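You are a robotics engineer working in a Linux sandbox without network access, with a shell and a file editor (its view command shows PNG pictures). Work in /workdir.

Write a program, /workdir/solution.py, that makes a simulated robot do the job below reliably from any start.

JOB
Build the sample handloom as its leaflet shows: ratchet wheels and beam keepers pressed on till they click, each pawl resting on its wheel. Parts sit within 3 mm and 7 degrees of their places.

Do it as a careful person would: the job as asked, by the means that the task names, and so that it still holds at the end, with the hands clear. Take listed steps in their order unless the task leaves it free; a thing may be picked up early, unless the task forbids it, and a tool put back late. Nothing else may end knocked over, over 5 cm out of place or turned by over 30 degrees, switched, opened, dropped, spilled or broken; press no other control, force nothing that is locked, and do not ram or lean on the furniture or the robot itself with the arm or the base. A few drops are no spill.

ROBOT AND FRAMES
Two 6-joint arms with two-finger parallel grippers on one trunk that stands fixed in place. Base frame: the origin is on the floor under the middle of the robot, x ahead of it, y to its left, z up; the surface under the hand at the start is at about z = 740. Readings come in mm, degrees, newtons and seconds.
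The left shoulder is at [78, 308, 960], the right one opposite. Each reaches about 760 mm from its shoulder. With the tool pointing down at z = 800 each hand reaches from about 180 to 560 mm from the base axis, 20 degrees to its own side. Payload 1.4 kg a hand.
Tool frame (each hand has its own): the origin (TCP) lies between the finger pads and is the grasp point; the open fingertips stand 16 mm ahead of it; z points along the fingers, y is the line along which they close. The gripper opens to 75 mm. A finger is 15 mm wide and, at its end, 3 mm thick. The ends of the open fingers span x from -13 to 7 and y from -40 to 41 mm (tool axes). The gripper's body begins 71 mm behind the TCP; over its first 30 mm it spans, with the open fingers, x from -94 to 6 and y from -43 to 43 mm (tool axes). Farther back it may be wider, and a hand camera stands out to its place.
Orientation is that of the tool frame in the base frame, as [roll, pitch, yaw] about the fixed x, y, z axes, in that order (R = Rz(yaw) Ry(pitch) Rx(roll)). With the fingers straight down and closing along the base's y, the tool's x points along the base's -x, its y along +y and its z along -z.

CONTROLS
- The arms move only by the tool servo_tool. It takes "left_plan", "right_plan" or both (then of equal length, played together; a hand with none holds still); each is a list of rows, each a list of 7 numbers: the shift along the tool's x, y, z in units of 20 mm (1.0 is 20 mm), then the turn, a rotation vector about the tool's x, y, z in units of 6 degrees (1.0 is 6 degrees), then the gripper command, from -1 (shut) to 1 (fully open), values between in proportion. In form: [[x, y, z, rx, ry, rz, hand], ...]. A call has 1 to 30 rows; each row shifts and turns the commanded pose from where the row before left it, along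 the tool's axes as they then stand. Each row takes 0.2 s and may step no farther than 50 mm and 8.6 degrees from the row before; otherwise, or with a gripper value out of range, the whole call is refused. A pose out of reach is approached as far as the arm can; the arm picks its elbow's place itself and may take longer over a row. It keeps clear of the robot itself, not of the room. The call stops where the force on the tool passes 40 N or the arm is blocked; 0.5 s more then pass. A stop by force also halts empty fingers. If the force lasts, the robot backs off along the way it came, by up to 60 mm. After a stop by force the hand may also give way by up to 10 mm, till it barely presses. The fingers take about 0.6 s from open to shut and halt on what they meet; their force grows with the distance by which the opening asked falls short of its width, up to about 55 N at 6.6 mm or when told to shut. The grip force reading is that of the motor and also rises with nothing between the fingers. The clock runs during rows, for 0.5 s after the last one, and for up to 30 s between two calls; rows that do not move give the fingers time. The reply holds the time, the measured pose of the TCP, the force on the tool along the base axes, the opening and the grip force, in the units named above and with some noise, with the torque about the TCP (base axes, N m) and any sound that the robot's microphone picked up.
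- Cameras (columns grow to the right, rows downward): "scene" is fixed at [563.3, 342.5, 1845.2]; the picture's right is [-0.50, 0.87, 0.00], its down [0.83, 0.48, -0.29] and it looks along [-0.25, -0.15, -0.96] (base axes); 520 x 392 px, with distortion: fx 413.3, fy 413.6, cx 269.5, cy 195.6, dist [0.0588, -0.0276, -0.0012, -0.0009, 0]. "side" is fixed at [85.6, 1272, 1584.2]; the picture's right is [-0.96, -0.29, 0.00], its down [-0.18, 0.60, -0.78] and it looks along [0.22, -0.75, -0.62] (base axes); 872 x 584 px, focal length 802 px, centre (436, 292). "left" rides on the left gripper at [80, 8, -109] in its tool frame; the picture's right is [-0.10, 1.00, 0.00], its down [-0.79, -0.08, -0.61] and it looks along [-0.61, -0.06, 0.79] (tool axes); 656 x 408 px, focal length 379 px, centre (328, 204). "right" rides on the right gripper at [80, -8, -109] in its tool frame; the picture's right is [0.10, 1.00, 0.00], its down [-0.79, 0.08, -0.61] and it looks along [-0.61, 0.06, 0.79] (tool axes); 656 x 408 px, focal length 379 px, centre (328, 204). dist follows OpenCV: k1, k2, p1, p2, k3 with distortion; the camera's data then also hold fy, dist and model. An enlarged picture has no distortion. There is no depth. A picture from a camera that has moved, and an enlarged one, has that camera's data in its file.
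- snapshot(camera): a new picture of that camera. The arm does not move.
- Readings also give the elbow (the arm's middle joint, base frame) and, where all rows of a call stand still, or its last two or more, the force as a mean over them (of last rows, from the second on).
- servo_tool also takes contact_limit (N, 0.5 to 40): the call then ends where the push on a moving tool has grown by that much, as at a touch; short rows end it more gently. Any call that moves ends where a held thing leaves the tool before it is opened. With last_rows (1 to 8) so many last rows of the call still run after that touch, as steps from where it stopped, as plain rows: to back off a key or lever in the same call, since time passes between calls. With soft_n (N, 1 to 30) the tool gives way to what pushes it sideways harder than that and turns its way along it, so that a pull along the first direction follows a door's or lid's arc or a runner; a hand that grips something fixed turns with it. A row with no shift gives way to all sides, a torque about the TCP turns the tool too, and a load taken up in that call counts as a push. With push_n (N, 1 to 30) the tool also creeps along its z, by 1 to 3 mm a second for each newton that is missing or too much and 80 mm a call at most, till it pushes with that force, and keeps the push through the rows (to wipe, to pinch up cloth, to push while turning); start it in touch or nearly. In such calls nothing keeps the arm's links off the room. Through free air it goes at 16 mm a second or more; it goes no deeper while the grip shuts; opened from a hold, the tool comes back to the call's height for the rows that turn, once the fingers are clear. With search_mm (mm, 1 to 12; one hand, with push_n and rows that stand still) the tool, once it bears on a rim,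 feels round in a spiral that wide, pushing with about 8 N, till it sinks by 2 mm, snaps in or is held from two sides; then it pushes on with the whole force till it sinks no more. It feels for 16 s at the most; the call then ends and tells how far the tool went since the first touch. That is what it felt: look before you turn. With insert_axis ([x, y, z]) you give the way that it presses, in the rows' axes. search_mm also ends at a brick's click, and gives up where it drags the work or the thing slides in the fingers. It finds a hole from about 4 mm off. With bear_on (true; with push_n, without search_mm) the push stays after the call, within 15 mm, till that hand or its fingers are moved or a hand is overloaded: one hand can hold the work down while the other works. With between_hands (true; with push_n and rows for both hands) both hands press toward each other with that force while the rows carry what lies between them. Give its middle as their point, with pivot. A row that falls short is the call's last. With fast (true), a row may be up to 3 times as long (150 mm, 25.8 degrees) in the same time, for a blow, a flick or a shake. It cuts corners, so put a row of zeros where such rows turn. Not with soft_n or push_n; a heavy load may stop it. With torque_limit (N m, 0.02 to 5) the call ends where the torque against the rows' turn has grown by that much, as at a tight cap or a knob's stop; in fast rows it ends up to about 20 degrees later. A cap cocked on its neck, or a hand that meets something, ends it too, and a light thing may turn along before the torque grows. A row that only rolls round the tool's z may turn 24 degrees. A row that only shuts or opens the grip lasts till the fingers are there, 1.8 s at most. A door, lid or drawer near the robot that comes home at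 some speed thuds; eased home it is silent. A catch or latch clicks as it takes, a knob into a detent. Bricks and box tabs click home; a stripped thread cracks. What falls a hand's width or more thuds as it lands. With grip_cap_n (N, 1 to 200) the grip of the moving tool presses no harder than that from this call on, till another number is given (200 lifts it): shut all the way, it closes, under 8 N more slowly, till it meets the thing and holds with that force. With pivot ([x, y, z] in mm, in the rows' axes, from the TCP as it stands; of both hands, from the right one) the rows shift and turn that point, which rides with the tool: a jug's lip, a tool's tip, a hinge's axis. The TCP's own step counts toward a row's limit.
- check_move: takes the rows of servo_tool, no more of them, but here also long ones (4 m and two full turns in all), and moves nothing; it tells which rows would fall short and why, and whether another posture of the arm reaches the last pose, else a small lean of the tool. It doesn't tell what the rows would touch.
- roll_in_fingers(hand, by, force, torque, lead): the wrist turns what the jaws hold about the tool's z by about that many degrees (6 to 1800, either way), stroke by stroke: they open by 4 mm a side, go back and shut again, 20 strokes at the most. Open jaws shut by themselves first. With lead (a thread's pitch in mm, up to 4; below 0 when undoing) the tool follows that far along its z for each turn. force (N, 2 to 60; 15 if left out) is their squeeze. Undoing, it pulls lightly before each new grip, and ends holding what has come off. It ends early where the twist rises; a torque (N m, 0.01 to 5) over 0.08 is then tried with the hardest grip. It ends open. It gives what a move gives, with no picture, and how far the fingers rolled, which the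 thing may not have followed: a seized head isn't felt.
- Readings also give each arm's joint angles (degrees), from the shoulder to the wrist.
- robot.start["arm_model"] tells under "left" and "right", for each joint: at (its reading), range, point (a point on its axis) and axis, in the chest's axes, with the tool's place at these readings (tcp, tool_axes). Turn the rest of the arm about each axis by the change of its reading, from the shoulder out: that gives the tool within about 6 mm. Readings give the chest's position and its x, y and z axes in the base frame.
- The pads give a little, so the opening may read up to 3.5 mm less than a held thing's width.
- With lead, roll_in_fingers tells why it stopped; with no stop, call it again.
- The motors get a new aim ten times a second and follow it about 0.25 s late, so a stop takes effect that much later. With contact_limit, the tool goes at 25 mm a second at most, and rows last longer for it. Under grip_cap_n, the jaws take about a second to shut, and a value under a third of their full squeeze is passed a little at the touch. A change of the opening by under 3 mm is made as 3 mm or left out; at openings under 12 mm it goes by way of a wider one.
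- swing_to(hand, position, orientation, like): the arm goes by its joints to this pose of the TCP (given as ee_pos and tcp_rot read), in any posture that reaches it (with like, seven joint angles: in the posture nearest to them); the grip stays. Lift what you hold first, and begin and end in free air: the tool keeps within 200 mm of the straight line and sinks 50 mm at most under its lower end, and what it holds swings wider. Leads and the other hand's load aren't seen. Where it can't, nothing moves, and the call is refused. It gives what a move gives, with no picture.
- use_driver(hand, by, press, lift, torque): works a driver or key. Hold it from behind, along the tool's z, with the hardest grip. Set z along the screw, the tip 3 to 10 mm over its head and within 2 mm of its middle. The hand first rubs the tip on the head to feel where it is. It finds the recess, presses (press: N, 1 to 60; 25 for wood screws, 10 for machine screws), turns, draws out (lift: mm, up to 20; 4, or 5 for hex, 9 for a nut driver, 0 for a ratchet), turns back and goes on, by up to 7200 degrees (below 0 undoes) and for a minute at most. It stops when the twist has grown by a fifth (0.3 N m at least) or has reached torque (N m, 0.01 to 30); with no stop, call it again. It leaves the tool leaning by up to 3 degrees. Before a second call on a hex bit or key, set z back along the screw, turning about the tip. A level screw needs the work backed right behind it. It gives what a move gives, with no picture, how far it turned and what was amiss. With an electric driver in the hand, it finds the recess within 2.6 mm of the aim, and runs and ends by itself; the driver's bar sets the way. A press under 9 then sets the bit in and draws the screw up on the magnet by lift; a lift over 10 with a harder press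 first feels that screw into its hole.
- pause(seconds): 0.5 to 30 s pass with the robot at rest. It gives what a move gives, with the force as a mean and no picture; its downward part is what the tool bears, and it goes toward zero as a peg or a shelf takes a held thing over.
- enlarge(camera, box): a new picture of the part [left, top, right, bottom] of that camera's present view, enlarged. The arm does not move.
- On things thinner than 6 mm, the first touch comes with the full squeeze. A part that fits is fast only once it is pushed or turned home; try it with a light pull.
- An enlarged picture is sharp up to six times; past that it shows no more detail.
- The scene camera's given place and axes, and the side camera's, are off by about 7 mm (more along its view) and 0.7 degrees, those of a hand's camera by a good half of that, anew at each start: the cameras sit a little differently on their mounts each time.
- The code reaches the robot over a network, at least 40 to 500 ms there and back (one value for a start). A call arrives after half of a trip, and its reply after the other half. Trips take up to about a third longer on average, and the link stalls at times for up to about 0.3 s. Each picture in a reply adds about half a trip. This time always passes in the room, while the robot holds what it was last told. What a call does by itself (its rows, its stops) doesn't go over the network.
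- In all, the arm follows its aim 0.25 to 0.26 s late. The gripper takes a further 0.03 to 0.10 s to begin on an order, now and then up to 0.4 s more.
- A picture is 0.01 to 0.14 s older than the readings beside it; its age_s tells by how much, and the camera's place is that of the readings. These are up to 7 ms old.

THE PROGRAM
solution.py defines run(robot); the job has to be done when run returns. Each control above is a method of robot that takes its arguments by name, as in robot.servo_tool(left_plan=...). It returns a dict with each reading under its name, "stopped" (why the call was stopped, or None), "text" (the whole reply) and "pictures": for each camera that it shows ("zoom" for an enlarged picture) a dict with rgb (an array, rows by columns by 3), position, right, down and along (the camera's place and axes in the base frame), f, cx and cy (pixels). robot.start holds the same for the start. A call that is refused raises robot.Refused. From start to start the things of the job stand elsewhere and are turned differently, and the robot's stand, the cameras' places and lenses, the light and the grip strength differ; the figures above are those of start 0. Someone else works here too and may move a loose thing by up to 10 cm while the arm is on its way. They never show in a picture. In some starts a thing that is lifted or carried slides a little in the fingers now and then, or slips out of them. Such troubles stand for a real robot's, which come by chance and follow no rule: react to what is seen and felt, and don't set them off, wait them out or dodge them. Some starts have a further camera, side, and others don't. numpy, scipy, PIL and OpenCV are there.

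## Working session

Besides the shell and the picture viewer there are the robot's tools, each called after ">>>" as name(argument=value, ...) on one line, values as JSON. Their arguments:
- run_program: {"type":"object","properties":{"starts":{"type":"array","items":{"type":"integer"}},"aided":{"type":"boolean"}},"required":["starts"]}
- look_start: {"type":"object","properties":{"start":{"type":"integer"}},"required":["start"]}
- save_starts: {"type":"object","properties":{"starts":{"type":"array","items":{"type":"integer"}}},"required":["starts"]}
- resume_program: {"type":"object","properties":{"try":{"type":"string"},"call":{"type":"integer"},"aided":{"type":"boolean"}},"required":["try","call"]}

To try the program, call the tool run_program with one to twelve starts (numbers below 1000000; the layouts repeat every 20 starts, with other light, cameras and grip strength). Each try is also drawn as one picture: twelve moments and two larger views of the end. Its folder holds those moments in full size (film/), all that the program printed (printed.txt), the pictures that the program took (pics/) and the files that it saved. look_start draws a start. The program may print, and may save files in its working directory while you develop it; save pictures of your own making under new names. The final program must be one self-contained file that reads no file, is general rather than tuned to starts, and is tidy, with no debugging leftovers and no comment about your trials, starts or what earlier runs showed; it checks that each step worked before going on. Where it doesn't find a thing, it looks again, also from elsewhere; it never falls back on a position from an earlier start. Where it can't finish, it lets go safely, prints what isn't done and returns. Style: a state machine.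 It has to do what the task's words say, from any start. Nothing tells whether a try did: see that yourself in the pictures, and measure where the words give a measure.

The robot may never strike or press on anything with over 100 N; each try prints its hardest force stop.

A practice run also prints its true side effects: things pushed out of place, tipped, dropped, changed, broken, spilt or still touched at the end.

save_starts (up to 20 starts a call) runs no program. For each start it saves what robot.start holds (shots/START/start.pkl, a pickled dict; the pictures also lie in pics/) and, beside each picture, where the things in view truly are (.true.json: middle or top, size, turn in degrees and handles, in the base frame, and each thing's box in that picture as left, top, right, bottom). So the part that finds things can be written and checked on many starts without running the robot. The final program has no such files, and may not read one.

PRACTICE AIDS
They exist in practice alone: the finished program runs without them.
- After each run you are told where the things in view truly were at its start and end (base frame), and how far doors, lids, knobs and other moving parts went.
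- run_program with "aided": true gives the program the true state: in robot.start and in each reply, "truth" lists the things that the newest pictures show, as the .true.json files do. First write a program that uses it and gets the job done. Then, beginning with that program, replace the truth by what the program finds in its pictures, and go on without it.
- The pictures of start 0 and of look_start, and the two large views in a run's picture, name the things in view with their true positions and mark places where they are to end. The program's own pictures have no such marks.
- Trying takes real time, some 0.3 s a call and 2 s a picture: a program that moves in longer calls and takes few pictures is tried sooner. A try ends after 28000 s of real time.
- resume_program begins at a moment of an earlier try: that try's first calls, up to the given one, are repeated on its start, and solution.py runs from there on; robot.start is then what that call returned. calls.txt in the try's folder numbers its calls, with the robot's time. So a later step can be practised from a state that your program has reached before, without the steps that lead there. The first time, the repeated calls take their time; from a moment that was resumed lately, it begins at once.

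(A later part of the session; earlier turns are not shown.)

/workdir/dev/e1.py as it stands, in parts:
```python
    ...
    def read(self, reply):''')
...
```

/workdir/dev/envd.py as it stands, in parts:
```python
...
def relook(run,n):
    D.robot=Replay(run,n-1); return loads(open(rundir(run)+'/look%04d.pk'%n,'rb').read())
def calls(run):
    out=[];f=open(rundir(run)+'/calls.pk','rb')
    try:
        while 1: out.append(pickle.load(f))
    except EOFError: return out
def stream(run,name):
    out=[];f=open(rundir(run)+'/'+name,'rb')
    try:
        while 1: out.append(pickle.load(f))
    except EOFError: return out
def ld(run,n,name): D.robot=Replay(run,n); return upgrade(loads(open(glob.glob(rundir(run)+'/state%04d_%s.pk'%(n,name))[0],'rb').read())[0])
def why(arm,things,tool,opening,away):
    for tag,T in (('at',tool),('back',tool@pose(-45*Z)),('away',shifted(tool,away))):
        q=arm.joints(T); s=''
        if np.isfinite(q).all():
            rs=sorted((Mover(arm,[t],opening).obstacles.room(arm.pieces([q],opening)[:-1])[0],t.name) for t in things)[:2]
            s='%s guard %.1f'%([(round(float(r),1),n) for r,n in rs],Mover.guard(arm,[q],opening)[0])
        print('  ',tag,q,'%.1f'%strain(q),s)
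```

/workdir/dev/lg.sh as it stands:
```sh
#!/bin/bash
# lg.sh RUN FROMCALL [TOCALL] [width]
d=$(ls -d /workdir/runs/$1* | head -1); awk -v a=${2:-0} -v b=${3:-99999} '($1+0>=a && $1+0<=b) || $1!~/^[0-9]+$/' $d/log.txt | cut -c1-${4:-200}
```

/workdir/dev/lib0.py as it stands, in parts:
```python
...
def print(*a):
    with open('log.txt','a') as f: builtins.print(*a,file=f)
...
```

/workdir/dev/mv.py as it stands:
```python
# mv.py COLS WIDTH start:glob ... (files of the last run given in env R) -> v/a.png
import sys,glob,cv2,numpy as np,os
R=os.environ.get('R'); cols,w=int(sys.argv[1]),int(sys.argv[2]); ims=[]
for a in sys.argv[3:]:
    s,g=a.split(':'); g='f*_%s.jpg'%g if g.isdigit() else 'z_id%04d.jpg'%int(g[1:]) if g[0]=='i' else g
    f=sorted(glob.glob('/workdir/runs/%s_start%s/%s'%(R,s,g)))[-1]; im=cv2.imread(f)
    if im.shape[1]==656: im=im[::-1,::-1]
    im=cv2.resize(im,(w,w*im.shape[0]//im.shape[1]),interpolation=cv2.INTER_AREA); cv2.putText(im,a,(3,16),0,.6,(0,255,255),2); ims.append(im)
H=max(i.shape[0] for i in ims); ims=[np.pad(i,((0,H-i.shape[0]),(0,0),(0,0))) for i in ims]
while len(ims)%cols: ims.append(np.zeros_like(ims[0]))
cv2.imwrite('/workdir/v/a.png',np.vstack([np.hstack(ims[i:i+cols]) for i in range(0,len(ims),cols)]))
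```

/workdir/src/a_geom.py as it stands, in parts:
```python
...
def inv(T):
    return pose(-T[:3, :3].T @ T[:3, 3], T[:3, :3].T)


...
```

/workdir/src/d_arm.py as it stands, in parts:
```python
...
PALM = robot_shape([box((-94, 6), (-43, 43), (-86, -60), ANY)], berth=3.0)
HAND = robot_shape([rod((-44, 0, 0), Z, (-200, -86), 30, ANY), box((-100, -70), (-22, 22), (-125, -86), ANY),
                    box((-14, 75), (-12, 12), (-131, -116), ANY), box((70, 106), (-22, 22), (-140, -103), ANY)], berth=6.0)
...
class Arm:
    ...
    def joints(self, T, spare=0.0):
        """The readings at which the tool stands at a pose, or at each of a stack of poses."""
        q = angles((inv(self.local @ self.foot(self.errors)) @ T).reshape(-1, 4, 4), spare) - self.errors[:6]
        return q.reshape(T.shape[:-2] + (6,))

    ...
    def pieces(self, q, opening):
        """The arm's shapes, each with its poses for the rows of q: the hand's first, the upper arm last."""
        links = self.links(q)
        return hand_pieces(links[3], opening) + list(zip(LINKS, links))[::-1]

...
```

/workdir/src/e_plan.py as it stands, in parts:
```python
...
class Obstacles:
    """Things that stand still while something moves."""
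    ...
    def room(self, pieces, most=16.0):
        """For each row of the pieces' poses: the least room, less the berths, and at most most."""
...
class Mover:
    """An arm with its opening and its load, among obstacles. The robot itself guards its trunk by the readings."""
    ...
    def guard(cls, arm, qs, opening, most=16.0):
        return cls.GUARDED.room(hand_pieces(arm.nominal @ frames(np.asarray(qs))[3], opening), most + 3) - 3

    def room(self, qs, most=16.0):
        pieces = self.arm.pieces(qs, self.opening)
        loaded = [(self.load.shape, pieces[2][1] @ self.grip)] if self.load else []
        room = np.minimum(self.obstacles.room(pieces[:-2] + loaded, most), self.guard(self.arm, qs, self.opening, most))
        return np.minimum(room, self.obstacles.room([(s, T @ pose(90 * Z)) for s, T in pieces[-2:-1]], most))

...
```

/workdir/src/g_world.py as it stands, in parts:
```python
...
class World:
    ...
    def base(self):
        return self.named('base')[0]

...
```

View /workdir/v/a.png

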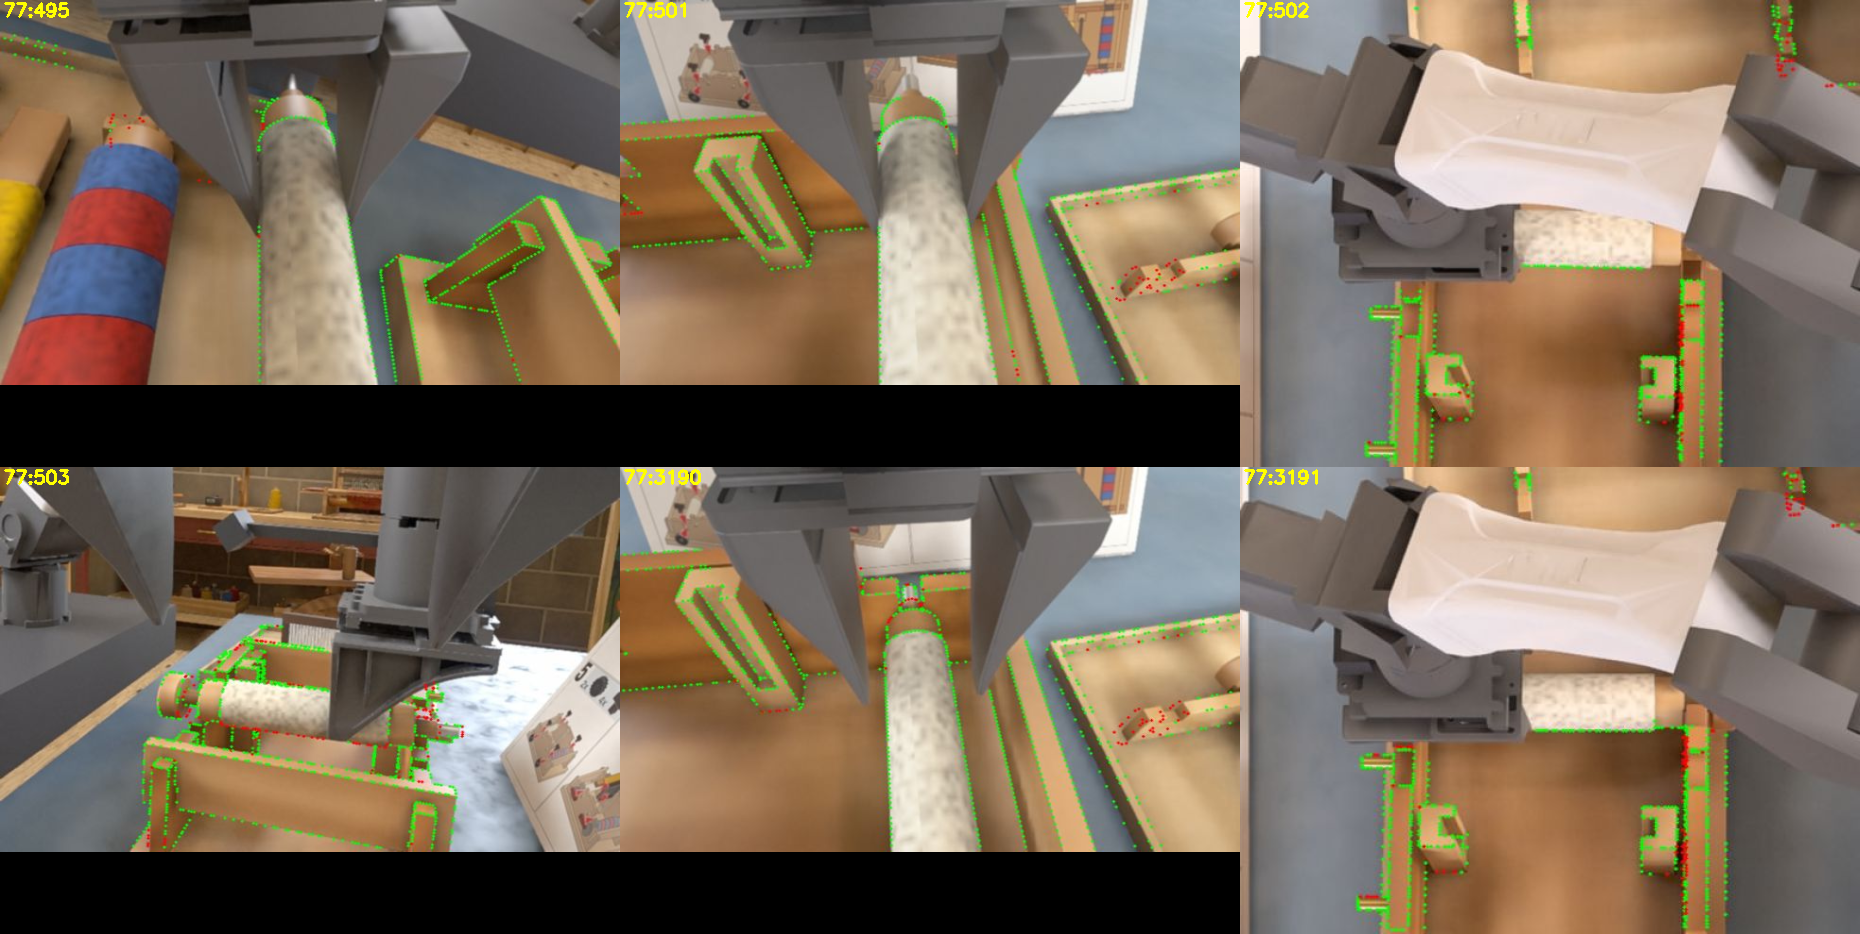

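```bash
cd /workdir && grep -E "PLAN cloth" runs/050_start77/log.txt; cat > dev/t.py <<'E'
exec(open('/workdir/dev/envd.py').read())
b=ld('050_start77',499,'insert'); I=b.insertion; a=I.arm; w=b.world
print('grip',inv(a.grip)[:3,3], np.round(inv(a.grip)[:3,:3],2))
for left in (12,8.6,4,0):
    tool=I.tool((0,0),left); q=a.joints(tool)
    print(left,q)
    for nm,(shape,T) in zip('F0 F1 PALM HAND L2 L1 L0'.split(),a.pieces([q],a.opening)):
        rs=sorted((Obstacles([t]).room([(shape,T)])[0]+shape.berth,t.name) for t in w.things if t is not a.load)[:2]
        if rs[0][0]<14: print('   ',nm,[(round(float(r),1),n) for r,n in rs])
    print('   guard',Mover.guard(a,[q],a.opening))
print('tool in base',(inv(w.base.T)@I.tool((0,0),0)).round(2))
js=stream('050_start77','joints.pk')
for n,name,qs,q,f,k in js:
    if 515<=n<=523 or 3180<=n<=3187: print(n,name,qs[-1],q,f)
E
python3 dev/t.py;  bash dev/lg.sh 050_start77 3160 3196 200 | grep -v TEXT | tail -22 | cut -c1-200
```

```text
34    PLAN cloth beam 4.4 [('left', 'place')]
34    PLAN cloth beam 0.7 [('left', 'place')]
479    PLAN cloth beam 4.6 [('left', 'place')]
495    PLAN cloth beam 15.7 [('left', 'place')]
1422    PLAN cloth beam 17.5 [('left', 'place')]
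2352    PLAN cloth beam inf []
2384    PLAN cloth beam 7.1 [('left', 'place')]
2399    PLAN cloth beam 17.4 [('left', 'place')]
grip [-25.2  -1.9   5.4] [[ 1.   0.   0. ]
 [ 0.  -0.9  0.3]
 [ 0.  -0.3 -0.9]]
12 [-19.2  33.9  97.5  45.6   1.   17.6]
    F0 [(9.8, 'rail'), (16.0, 'pinned side')]
    F1 [(4.8, 'pinned side'), (16.0, 'base')]
    L0 [(-38.1, 'shoulders'), (24.0, 'base')]
   guard [16.]
8.6 [-19.2  34.3  97.8  45.    1.   17.6]
    F0 [(8.8, 'rail'), (16.0, 'pinned side')]
    F1 [(4.0, 'pinned side'), (16.0, 'base')]
    L0 [(-38.1, 'shoulders'), (24.0, 'base')]
   guard [16.]
4 [-19.2  34.7  98.1  44.1   1.   17.6]
    F0 [(7.0, 'rail'), (14.5, 'pinned side')]
    F1 [(1.1, 'pinned side'), (16.0, 'base')]
    L0 [(-38.1, 'shoulders'), (24.0, 'base')]
   guard [16.]
0 [-19.2  35.2  98.5  43.4   1.   17.6]
    F0 [(6.6, 'rail'), (10.5, 'pinned side')]
    F1 [(-1.5, 'pinned side'), (16.0, 'base')]
    L0 [(-38.1, 'shoulders'), (24.0, 'base')]
   guard [16.]
tool in base [[ -0.    1.   -0.  -85.1]
 [  1.    0.    0.  -25.2]
 [  0.   -0.   -1.   46.3]
 [  0.    0.    0.    1. ]]
515 left [-19.1  33.4  95.4  48.9   0.8  17.4] [-19.2  33.4  95.2  49.1   1.   17.5] [0.6 0.  0.1]
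516 left [-19.1  33.7  95.7  48.2   0.8  17.3] [-19.2  33.5  95.6  48.4   1.   17.4] [-0.9 -0.5  0.1]
517 left [-19.1  34.2  96.1  47.3   0.8  17.3] [-19.2  34.   96.1  47.4   1.   17.5] [-0.4 -1.   0. ]
518 left [-19.   35.   96.7  46.    0.8  17.3] [-19.1  34.6  96.7  46.1   1.   17.5] [0.1 0.  1.5]
519 left [-19.   35.4  97.   45.2   0.8  17.3] [-19.1  34.6  96.7  46.1   1.   17.5] [0.6 0.  2.2]
520 left [-19.   36.6  97.2  43.6   1.8  17.3] [-19.2  34.8  96.7  45.8   1.5  17.4] [-3.1  0.3  6.1]
521 left [-18.9  36.8  97.2  43.4   1.8  17.1] [-19.1  34.8  96.7  45.8   1.4  17.4] [-2.  -0.1  6.2]
522 left [-18.8  36.9  97.1  43.4   1.8  17.1] [-19.1  34.9  96.6  45.9   1.3  17.4] [-3.8  0.2  6.8]
523 left [-18.8  32.7  93.9  51.1   0.8  17.1] [-18.8  33.3  94.1  50.8   0.7  17. ] [ 0.1 -1.4 -2.4]
3180 left [-19.3  35.6  96.6  45.1   0.9  17.1] [-19.7  34.6  97.5  45.2   1.1  17.6] [-3.2  1.4  2.4]
3181 left [-19.2  35.9  96.9  44.6   0.9  17. ] [-19.5  34.6  97.7  44.7   1.2  17.5] [-1.3 -0.1  3.4]
3182 left [-19.5  36.6  98.2  42.4   1.9  17.3] [-19.9  34.6  98.1  43.3   2.4  17.8] [ 3.9 -1.6  7.5]
3183 left [-19.4  35.8  97.4  44.1   0.9  17.2] [-19.8  34.5  98.3  44.    1.8  17.8] [0.3 0.3 1.8]
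3184 left [-19.5  36.8  98.5  42.    1.9  17.3] [-19.9  34.4  98.8  42.6   2.3  17.8] [ 0.9 -0.8  7.4]
3185 left [-19.3  37.6  97.8  41.8   1.9  17.1] [-19.8  34.6  98.6  42.6   2.4  17.8] [-5.5  0.7  8. ]
3186 left [-19.1  37.8  97.6  41.9   1.9  17. ] [-19.7  34.6  98.6  42.6   2.4  17.8] [-4.8 -0.1  8.7]
3187 left [-19.3  35.8  98.1  43.4   1.1  17.1] [-19.8  34.5  98.4  43.2   2.1  17.8] [ 2.5 -1.   3.9]
3177       L at [-0.4  2.2 20.7] tilt [ 0.2 -0.2  0.2] F [-0.2 -0.7  0.6] 
3178       L at [ 0.1  2.3 16.4] tilt [ 0.2 -0.2  0.2] F [ 0.   0.  -1.4] 
3179       L at [-0.1  2.1 10.2] tilt [ 0.3 -0.2  0.2] F [-0.2  0.7  0.2] 
3180       L at [-1.   1.3  8.3] tilt [-0.  -0.2  0. ] F [1.4 3.2 2.4] 
3181       L at [-0.  -0.   7.3] tilt [-0.3 -0.1  0.1] F [-0.1  1.3  3.4] 
3182       B8 at [ 0.5 -3.6  4.2] tilt [-1.7 -1.   0.1] F [-1.6 -3.9  7.5] 
3183       L at [0.  0.4 5.3] tilt [-0.8 -0.6  0.1] F [ 0.3 -0.3  1.8] 
3184       B8 at [ 0.2 -2.7  2.4] tilt [-1.9 -0.8  0.1] F [-0.8 -0.9  7.4] 
3185       B8 at [ 0.9 -3.7  2.1] tilt [-1.9 -0.9  0.2] F [0.7 5.5 8. ] 
3186       B8 at [ 1.1 -3.8  2.1] tilt [-1.9 -0.9  0.2] F [-0.1  4.8  8.7] 
3186     ATTEMPT cloth beam True
3187       B2 at [-0.  -2.2  3.9] tilt [-1.5 -0.7  0.1] F [-1.  -2.5  3.9] 
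3187 == release cloth beam clock 4411 real 3363
3189 == check cloth beam clock 4415 real 3365
3192    fit 121  sc 598 cam [-0.5 -0.1  0.2] 0.1 | cloth beam 0.92/251 [-0.1  0.   0.3] 0.5 | fittings tray 0.73/207 [ 0.  -0.2  0. ] 0.0 | base 0.78/152  | frame tray 0.85/54  | plain side 0.85/300  
3192    placed 0.4 0.5
3192    play plai[-0.3  1.3  0. ] pinn[0.1 0.1 0. ] post[-0.  -0.1  0. ] post[ 0.1 -0.5 -0. ] rail[-0.1  0.3  0. ] rail[0.2 0.1 0. ] clot[-0.2  0.1  0.3]
3192 == choose cloth beam clock 4415 real 3367
3192 == plan warp beam clock 4415 real 3367
3192    PLAN warp beam 7.7 [('left', 'place')]
3192 == spot warp beam clock 4415 real 3369
3196    fit 122  sc 132 cam [ 1.9  1.8 -2.4] 0.2 | warp beam 0.96/165 [ 0.5 -4.4  0.2] 0.3 | fittings tray 0.61/157 [-1.5 -0.1  0. ] 0.1 | base 0.68/102  | plain side 0.88/56  | rail 0.87/45  0.2s
```

```bash
cd /workdir && cat > dev/t.py <<'E'
exec(open('/workdir/dev/envd.py').read())
b=ld('050_start77',2352,'put_down'); w=b.world; a=w.arms[0]
print(b.rested.T.round(1)); print('grip',inv(a.grip)[:3,3])
for n,name,kw,r in calls('050_start77'):
    if 2356<=n<=2368 or 488<=n<=494: print(n,name,len(kw.get('left_plan',[])),np.array(r['left_ee_pos']),np.array(r['left_tcp_rot']),r['left_opening'],np.array(r['left_contact_force']), r.get('heard'))
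w2,ar,k=relook('050_start77',2356); 
tool=b.rested.T@inv(a.grip)
why(a,[t for t in w.things if t is not a.load],tool,44,45*Z)
E
python3 dev/t.py; R=050 python3 dev/mv.py 3 620 77:487 77:2356 77:i2384
```

```text
[[  1.   -0.1  -0.  303. ]
 [  0.1   1.   -0.   29.2]
 [  0.    0.    1.  771.1]
 [  0.    0.    0.    1. ]]
grip [-25.3  -2.1   5.8]
488 servo_tool 3 [279.7 -14.8 823.6] [-161.8   -2.2    2.2] 44.0 [-0.6  1.9  0.3] None
489 servo_tool 3 [277.5  -6.2 799.7] [-162.2   -2.3    2.5] 44.0 [ 0.3 -1.8 -0.3] None
490 servo_tool 1 [276.8  -4.5 796.7] [-161.9   -2.3    2.5] 44.0 [-0.1 -0.7 -0.1] None
491 servo_tool 2 [277.4   1.6 779.9] [-161.9   -2.2    2.6] 44.0 [-0.1 -0.1  0.1] None
492 servo_tool 3 [276.5   1.1 779.6] [-161.7   -2.2    2.6] 32.6 [-0.8  0.6  0.9] None
493 servo_tool 1 [276.5   1.2 779.5] [-161.7   -2.2    2.6] 32.6 [ 0.5 -0.4  1.3] None
494 servo_tool 6 [276.2   3.2 817.4] [-161.5   -1.9    2.6] 32.6 [ 0.2  0.7 -1.9] NoneTraceback (most recent call last):
  File "/workdir/dev/t.py", line 5, in <module>
    if 2356<=n<=2368 or 488<=n<=494: print(n,name,len(kw.get('left_plan',[])),np.array(r['left_ee_pos']),np.array(r['left_tcp_rot']),r['left_opening'],np.array(r['left_contact_force']), r.get('heard'))
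                                                                                       ~^^^^^^^^^^^^^^^
KeyError: 'left_ee_pos'
```

View /workdir/v/a.png

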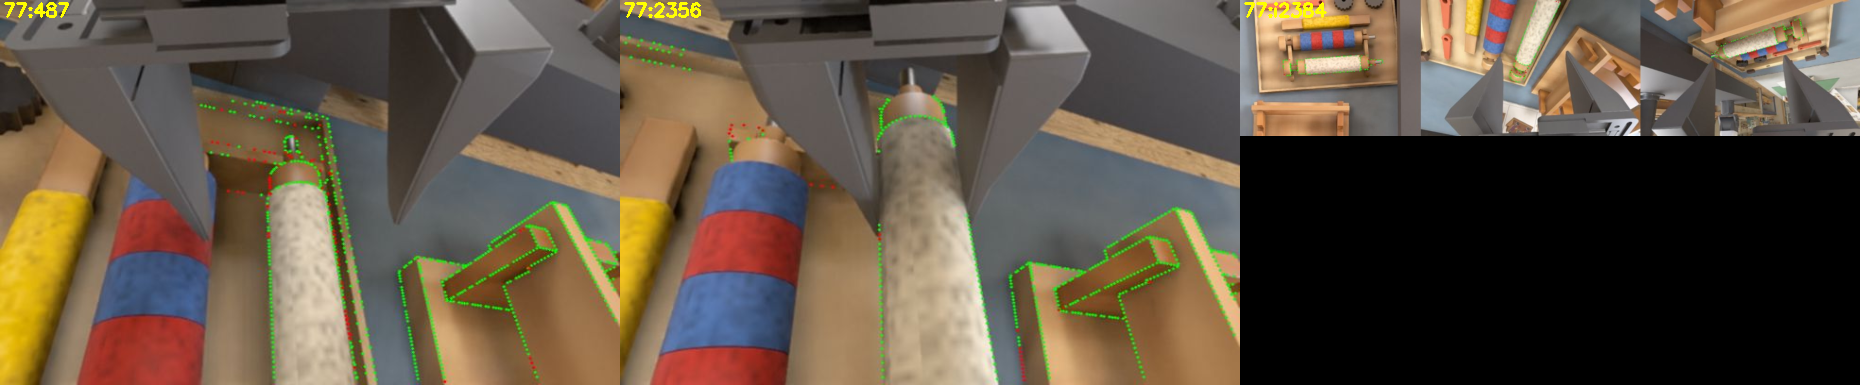

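```bash
cd /workdir && bash dev/lg.sh 050_start72 740 905 250 | grep -v TEXT | grep -vE "^[0-9]+ +L " | cut -c1-200 | head -90
```

```text
740 == weigh keeper clock 1163 real 989
741    fit 123  sc 101 cam [-0.2  0.6  0.6] 0.1 | fittings tray 0.87/156 [-0.1  0.   0. ] 0.1 | base 0.79/117 [ 0.  -0.5  0. ] 0.1 | keeper 0.93/103 [ 2.4  0.8 -2.6] 1.4 0.2s
741 == plan keeper clock 1163 real 990
741    PLAN keeper 11.6 [('right', 'pass'), ('left', 'place')]
741 == offer keeper clock 1163 real 992
743    fit 124  sc 33 cam [ 0. -0.  0.] 0.0 | keeper 0.95/104 [-0.2  0.4  0.1] 0.8 0.1s
743 == spot keeper clock 1171 real 997
746    fit 125  sc 65 cam [-0.9  0.5 -0.2] 0.2 | keeper 0.91/46 [-1.3 -1.1 -1.2] 2.2 | fittings tray 0.83/155 [1.3 0.1 0. ] 0.2 | base 1.00/4  | pinned side 1.00/4  | rail 1.00/17  | cloth beam 1.00/2
750    fit 126  sc 62 cam [-0.5 -0.6 -0.6] 0.2 | keeper 1.00/44 [-0.8 -1.9 -0.3] 1.0 | fittings tray 0.87/156 [0.  2.1 0. ] 0.1 | rail 1.00/10  0.3s
750 == grasp keeper clock 1181 real 1005
759 == weigh keeper clock 1192 real 1012
760    fit 127  sc 99 cam [0.3 0.6 0.8] 0.2 | fittings tray 0.83/157 [-0.3 -1.6  0. ] 0.0 | base 0.85/41 [-0.3  0.1  0. ] 0.3 | pinned side 0.88/16  | rail 0.90/21  | cloth beam 0.82/11  | wheel 0.84/
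760 == plan keeper clock 1192 real 1013
760    PLAN keeper 1.4 [('left', 'place')]
760 == carry keeper clock 1192 real 1013
763    fit 128  sc 279 cam [ 0.1  1.2 -0.4] 0.4 | fittings tray 0.74/162 [-0.7 -0.1  0. ] 0.0 | base 0.92/49 [-0.7 -0.2  0. ] 0.0 | plain side 0.91/44  | pinned side 0.98/113  | post 0.90/162  | rail 
765 == insert keeper clock 1212 real 1027
769    fit 129  sc 641 cam [ 1.2 -0.7  1. ] 0.1 | fittings tray 0.66/169 [ 0.7 -0.4  0. ] 0.0 | base 0.88/181 [ 0.7 -0.1  0. ] 0.1 | plain side 0.94/202  | pinned side 0.95/307  | post 0.87/232  | pos
769     measure shift [ 0.5 -0.2 -0. ] at [ 2.1 -0.5 30. ] tilt [ 0.1 -3.5  0.6] F [ 5.9 -1.6  0.2] 
771     hover [-1 -1] at [ 2.8  0.2 27.2] tilt [  0.2 -11.7  -0.1] F [ 2.4 -1.4  0.7] 
776       B4[0 0] at [ 4.6  1.6 16. ] tilt [  0.3 -12.1   0. ] F [-0.7  0.2  0.4] 
777       B4[0 0] at [ 4.7  1.4 15.6] tilt [  0.3 -12.1   0. ] F [ 0.7 -0.   2.9] 
778       B4[0 0] at [ 4.7  1.4 15.7] tilt [  0.3 -12.1   0. ] F [-0.  -0.1  2. ] 
779       B4[-0.5 -0. ] at [ 4.6  1.8 15.8] tilt [  0.3 -12.1   0.1] F [ 4.9 -2.9  1.3] 
780       B4[-1. -0.] at [ 3.3  1.3 15.9] tilt [  0.3 -12.    0. ] F [0.6 0.3 1.2] 
781       B4[-1.5 -0. ] at [-0.1  2.1 15.5] tilt [  0.5 -11.2  -0. ] F [0.3 0.3 1.1] 
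782       B4[-2. -0.] at [-0.4  2.3 14.5] tilt [  0.5 -11.1  -0. ] F [0.  0.3 1. ] 
783       B4[-2.5 -0. ] at [-0.9  2.  13.6] tilt [  0.5 -11.1  -0. ] F [ 3.8 -0.9  0.3] 
784       B5[-0.8 -0. ] at [ 0.7  2.1 11.8] tilt [  0.4 -12.1   0. ] F [ 3.2 -0.1  2.6] 
785       B5[-0.8 -0. ] at [-2.1  2.2 12.1] tilt [ 0.8 -0.6 -0.5] F [-7.  -0.1  3.6] 
786       B8[0 0] at [-0.8  1.8 11.5] tilt [ 0.5 -0.6 -0.6] F [ 0.3 -0.8  6.8] 
787       B8[0 0] at [-0.7  1.9 11.4] tilt [ 0.5 -0.5 -0.6] F [-0.9  0.   7.1] 
794       B4[0 0] at [-2.1  1.7  9.5] tilt [0.5 0.3 0. ] F [ 2.4 -0.8  0.8] 
796       B4[0 0] at [-1.9  1.3  9.3] tilt [ 0.3 -0.2 -0.1] F [ 3.  -0.6  1.7] 
797       B4[0 0] at [-2.1  1.1  9.2] tilt [ 0.3 -0.1 -0.1] F [ 2.4 -0.3  2.6] 
804       B4[0 0] at [-0.5 -0.2  8.8] tilt [ 0.2 -0.1 -0. ] F [ 3.1 -1.5  2.2] 
805       B4[0 0] at [-0.6 -0.1  8.7] tilt [ 0.2 -0.   0.1] F [-0.  -0.5  3. ] 
812       B4[0 0] at [-0.6  0.8  8.2] tilt [ 0.5 -0.   0. ] F [ 1.5 -0.6  2.8] 
813       B4[0 0] at [-0.6  1.1  8.2] tilt [0.5 0.1 0. ] F [ 0.3 -0.2  1.8] 
820       B4[0 0] at [-0.8 -1.7  7.9] tilt [ 0.  -0.  -0.2] F [ 5.3 -1.1  2.4] 
821       B4[0 0] at [-0.7 -1.3  7.8] tilt [ 0.   0.1 -0.1] F [ 0.7 -0.5  3. ] 
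828       B4[0 0] at [-0.7  1.3  7.5] tilt [ 0.7 -0.3 -0.1] F [ 3.7 -1.8  2.9] 
829       B4[0 0] at [-0.7  1.9  7.5] tilt [ 0.8 -0.2 -0.2] F [ 0.9 -0.6  2.8] 
830       B4[0 0] at [-0.7  1.6  7.4] tilt [ 0.7 -0.2 -0.1] F [1.4 0.4 2.7] 
837       B4[0 0] at [-0.7 -0.3  6.8] tilt [ 0.4  0.1 -0.2] F [ 2.5 -0.5  1.7] 
838       B4[0 0] at [-0.6 -0.2  6.7] tilt [ 0.4  0.1 -0.1] F [0.7 0.1 3.6] 
839       B4[0 0] at [-0.6 -0.2  6.7] tilt [ 0.4  0.1 -0.1] F [1.1 0.3 2.5] 
846       B4[0 0] at [-0.4  0.6  6.7] tilt [ 0.5 -0.  -0.1] F [ 1.4 -0.9  2.4] 
847       B4[0 0] at [-0.5  0.6  6.7] tilt [ 0.5 -0.  -0.1] F [-0.3 -0.2  1.2] 
847     ATTEMPT keeper False
848       B0[0 0] at [-0.9  0.7  7.1] tilt [ 0.3  0.2 -0. ] F [ 0.2 -0.3 -0.7] 
857    fit 130  sc 398 cam [-0.9  0.5  0.5] 0.3 | fittings tray 0.61/181 [-1.2 -0.6  0. ] 0.0 | base 0.85/147 [-0.3 -0.3  0. ] 0.2 | plain side 0.71/221  | pinned side 0.29/322  | post 0.63/236  | pos
857    fit 131 W sc 412 cam [-5.9 -7.2 -2.3] 0.9 | fittings tray 0.64/179 [-5.6  0.5  0. ] 0.4 | base 0.69/181 [-0.1 -3.4  0. ] 0.4 | plain side 0.70/220  | pinned side 0.35/311  | post 0.65/224  | po
857     measure shift [-0.4 -0.7 -0.1] at [-3.2  2.1 28. ] tilt [ 1.3 -5.2 -0.3] F [ 0.6  2.  -7.6] 
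862     hover [-1 -1] at [ 2.8  2.3 26.7] tilt [  0.6 -11.9  -0. ] F [-0.6  2.  -5. ] 
866       B4[0 0] at [ 4.9 -8.2 22.6] tilt [ -1.4 -12.1   0.6] F [-0.3 -0.2 -0.3] 
867       B4[0 0] at [  6.1 -10.   23.8] tilt [ -1.9 -12.3   0.6] F [-0.8 -0.1 -0.4] 
873       B4[0 0] at [ 18.4 -15.2  35.1] tilt [ -3.  -14.    1.2] F [-1.4  0.9 -0.9] 
874       B4[-0.5 -0. ] at [ 13.1 -12.5  37.6] tilt [ -2.8 -12.5   1.2] F [-0.6  0.1 -1. ] 
875       B4[-1. -0.] at [  9.7 -12.2  40.2] tilt [ -2.6 -11.9   0.7] F [ 1.4 -0.9 -0.1] 
876       B4[-1.5 -0. ] at [  6.4 -11.1  41.6] tilt [ -2.4 -11.2   0.6] F [ 1.4 -1.3 -0.8] 
877       B4[-2. -0.] at [  3.3 -11.5  44.1] tilt [ -2.6 -10.7   0.7] F [-3.9  3.1 -1.9] 
878       B4[-2.5 -0. ] at [-0.6 -9.5 46. ] tilt [-2.3 -9.8  0.8] F [-1.4  2.  -0.9] 
879       B4[-3. -0.] at [-4.  -8.5 47.2] tilt [-2.1 -9.2  0.5] F [ 0.4 -0.4 -0.4] 
880       B4[-3.5 -0. ] at [-7.1 -8.7 48.5] tilt [-2.3 -8.7  0.5] F [ 3. -1.  0.] 
881       B5[-0.8 -0. ] at [ -5.2 -12.4  49.2] tilt [ -2.8 -11.8   0.8] F [ 1.9 -0.9 -0.3] 
882       B5[-0.8 -0. ] at [  3.6 -13.   50.3] tilt [-2.8 -2.2  0.9] F [-2.4  1.   0.5] 
883       B8[0 0] at [ 19.3 -13.4  46.6] tilt [-2.7 -3.1  0.5] F [ 0.   0.5 -0.7] 
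885       B4[0 0] at [ 22.4 -15.8  45.9] tilt [-3.1 -2.7  0.8] F [-1.1 -0.5 -1.8] 
886       B4[0 0] at [ 22.2 -14.6  47.7] tilt [-3.  -2.5  0.8] F [ 0.1  0.4 -0.5] 
886     ATTEMPT keeper False
887       B0[0 0] at [ 19.7 -15.7  54.3] tilt [-3.6 -1.9  0.9] F [-5.3  1.1 -1.9] 
895    fit 132  sc 482 cam [2.1 6.  2.8] 0.8 | fittings tray 0.68/197 [ 3.  -0.5  0. ] 0.4 | base 0.71/159 [0.2 3.7 0. ] 0.0 | plain side 0.92/227  | pinned side 0.41/364  | post 0.91/228  | post 0.73
895     measure shift [ 0.3 -0.8 -0. ] at [-1.1  0.7 33.5] tilt [-0.1 -2.5 -0.1] F [ 0.1 -0.1  0.3] 
899     hover [-1 -1] at [ 3.8 -0.2 27.4] tilt [  0.  -12.2  -0.1] F [ 4.6 -3.4  0.2] 
902       B4[0 0] at [ 5.9 -0.1 26.6] tilt [ -0.2 -12.2   0. ] F [-1.4  0.1  2.5] 
903       B4[0 0] at [ 5.9 -0.1 26.6] tilt [ -0.2 -12.2   0. ] F [-0.6  0.   1.7] 
903     ATTEMPT keeper False
904       B0[0 0] at [ 6.3 -0.5 27.1] tilt [ -0.1 -12.2  -0.2] F [-2.8  1.6 -1.1] 
```

```bash
cd /workdir && R=050 python3 dev/mv.py 3 620 72:767 72:768 72:769 72:855 72:856 72:857 72:893 72:894 72:895; bash dev/lg.sh 050_start72 786 856 250 | grep -E " L |TEXT" | cut -c1-110 | head -60
```

```text
788       L at [-3.1  1.4 15.8] tilt [ 0.3  0.3 -0.3] F [ 5.  -0.9 -0.3] 
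789       L at [-2.7  1.1 17.3] tilt [ 0.4  0.5 -0.2] F [-4.8  2.7 -0.4] 
790       L at [-2.6  0.7 17.1] tilt [ 0.4  0.5 -0.2] F [-3.   0.7 -0.1] 
791       L at [-2.5  1.  16. ] tilt [ 0.5  0.9 -0.1] F [-3.2  0.8  0.1] 
792       L at [-2.2  0.4 14.7] tilt [ 0.5  1.  -0.1] F [-6.5  2.6  0.7] 
793       L at [-2.3  0.5 13.1] tilt [ 0.5  1.  -0.1] F [-2.1  0.5  1.6] 
795       L at [-2.6  1.6  9.7] tilt [0.4 0.4 0. ] F [-2.1 -0.2  0.4] 
798       L at [-2.5  0.   9.9] tilt [ 0.2  0.1 -0. ] F [ 0.4 -0.5 -3.1] 
799       L at [-2.2  0.2 10. ] tilt [0.3 0.2 0.1] F [-2.9 -0.2 -1.7] 
800       L at [-1.6  0.2 10.4] tilt [0.4 0.4 0. ] F [ 0.3 -0.8 -0.8] 
801       L at [-1.6  0.  10.8] tilt [0.4 0.5 0. ] F [-3.1  1.1  1.1] 
802       L at [-1.4  0.3 10.6] tilt [0.5 0.6 0. ] F [-3.5  1.2 -0.3] 
803       L at [-1.3  0.1  9.3] tilt [0.5 0.7 0. ] F [-1.3  0.6  0.4] 
806       L at [-2.1  2.7  9.4] tilt [ 0.2  0.2 -0.1] F [-2.3  0.8 -4. ] 
807       L at [-2.1  2.2  9.6] tilt [ 0.3  0.3 -0.1] F [-1.5  1.8 -2.4] 
808       L at [-1.9  2.   9.9] tilt [ 0.4  0.5 -0.2] F [-2.5  0.9 -1.4] 
809       L at [-1.8  0.7 10.5] tilt [ 0.5  0.6 -0.2] F [-2.6  1.4 -0.5] 
810       L at [-1.7  0.2 10.4] tilt [ 0.6  0.6 -0.1] F [-3.   2.8 -0.5] 
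811       L at [-1.9  0.2  9. ] tilt [ 0.7  0.7 -0.1] F [-1.1  2.   0.4] 
814       L at [-1.4 -3.4  8.9] tilt [0.4 0.2 0. ] F [ 0.6 -0.9 -4.1] 
815       L at [-1.2 -2.4  9. ] tilt [ 0.3  0.3 -0. ] F [-0.1 -1.2 -2.2] 
816       L at [-1.1 -2.2  9. ] tilt [ 0.2  0.3 -0. ] F [-0.7 -0.9 -1.7] 
817       L at [-1.  -0.9  9.4] tilt [-0.   0.5  0.1] F [ 2.6 -3.1 -0.3] 
818       L at [-1.1 -0.7  9.3] tilt [0.1 0.5 0. ] F [ 0.  -1.4  0.1] 
819       L at [-1.1 -0.8  8.6] tilt [-0.   0.5  0.1] F [-0.1 -2.   1.7] 
822       L at [-1.6  4.9  8.7] tilt [ 0.   0.3 -0.1] F [-6.6  2.3 -3.4] 
823       L at [-2.   2.7  8.9] tilt [ 0.8  0.1 -0.2] F [-1.3  0.6 -2.4] 
824       L at [-2.1  2.5  8.8] tilt [ 0.8  0.3 -0.2] F [-2.2  1.3 -0.5] 
825       L at [-1.8  1.  10.9] tilt [ 0.9  0.6 -0.3] F [-4.2  2.1 -1. ] 
826       L at [-1.8  0.9 10.1] tilt [ 1.   0.7 -0.3] F [-3.5  2.7 -2.6] 
827       L at [-1.6  0.7  8.9] tilt [ 1.1  0.8 -0.2] F [-1.1  1.3  0.8] 
831       L at [-1.5 -1.7  8.2] tilt [ 0.7  0.  -0. ] F [ 0.2 -1.5 -2.9] 
832       L at [-1.1 -0.9  8.1] tilt [ 0.6  0.  -0. ] F [-0.6 -1.2 -2.2] 
833       L at [-0.9 -0.5  8.3] tilt [0.4 0.3 0. ] F [-0.6 -0.7  0.2] 
834       L at [-0.9 -0.6  8.4] tilt [0.4 0.3 0. ] F [-1.1  0.3 -1.1] 
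835       L at [-1.  -0.1  8.2] tilt [0.3 0.4 0.1] F [-3.7  0.4 -0.4] 
836       L at [-1.   0.5  7.8] tilt [0.3 0.4 0.1] F [-0.6 -0.4  0.1] 
840       L at [-1.6  1.4  7.6] tilt [ 0.3  0.3 -0.1] F [ 0.8 -0.2 -2.7] 
841       L at [-1.6  1.3  7.6] tilt [ 0.3  0.3 -0.1] F [ 0.2 -0.6 -2.2] 
842       L at [-1.6  1.   7.5] tilt [ 0.4  0.2 -0.2] F [-1.7  1.4 -2.4] 
843       L at [-1.2  1.3  7.9] tilt [ 0.6  0.5 -0. ] F [-5.6  2.  -1. ] 
844       L at [-1.4  0.3  8. ] tilt [ 0.6  0.4 -0.2] F [-2.   1.6 -0.6] 
845       L at [-1.4  0.   7.3] tilt [ 0.7  0.5 -0.2] F [ 3.1 -1.4 -0.6] 
849       L at [ 2.   1.1 17.1] tilt [ 0.3 -0.5 -0.1] F [-0.5 -0.5 -5.5] 
```

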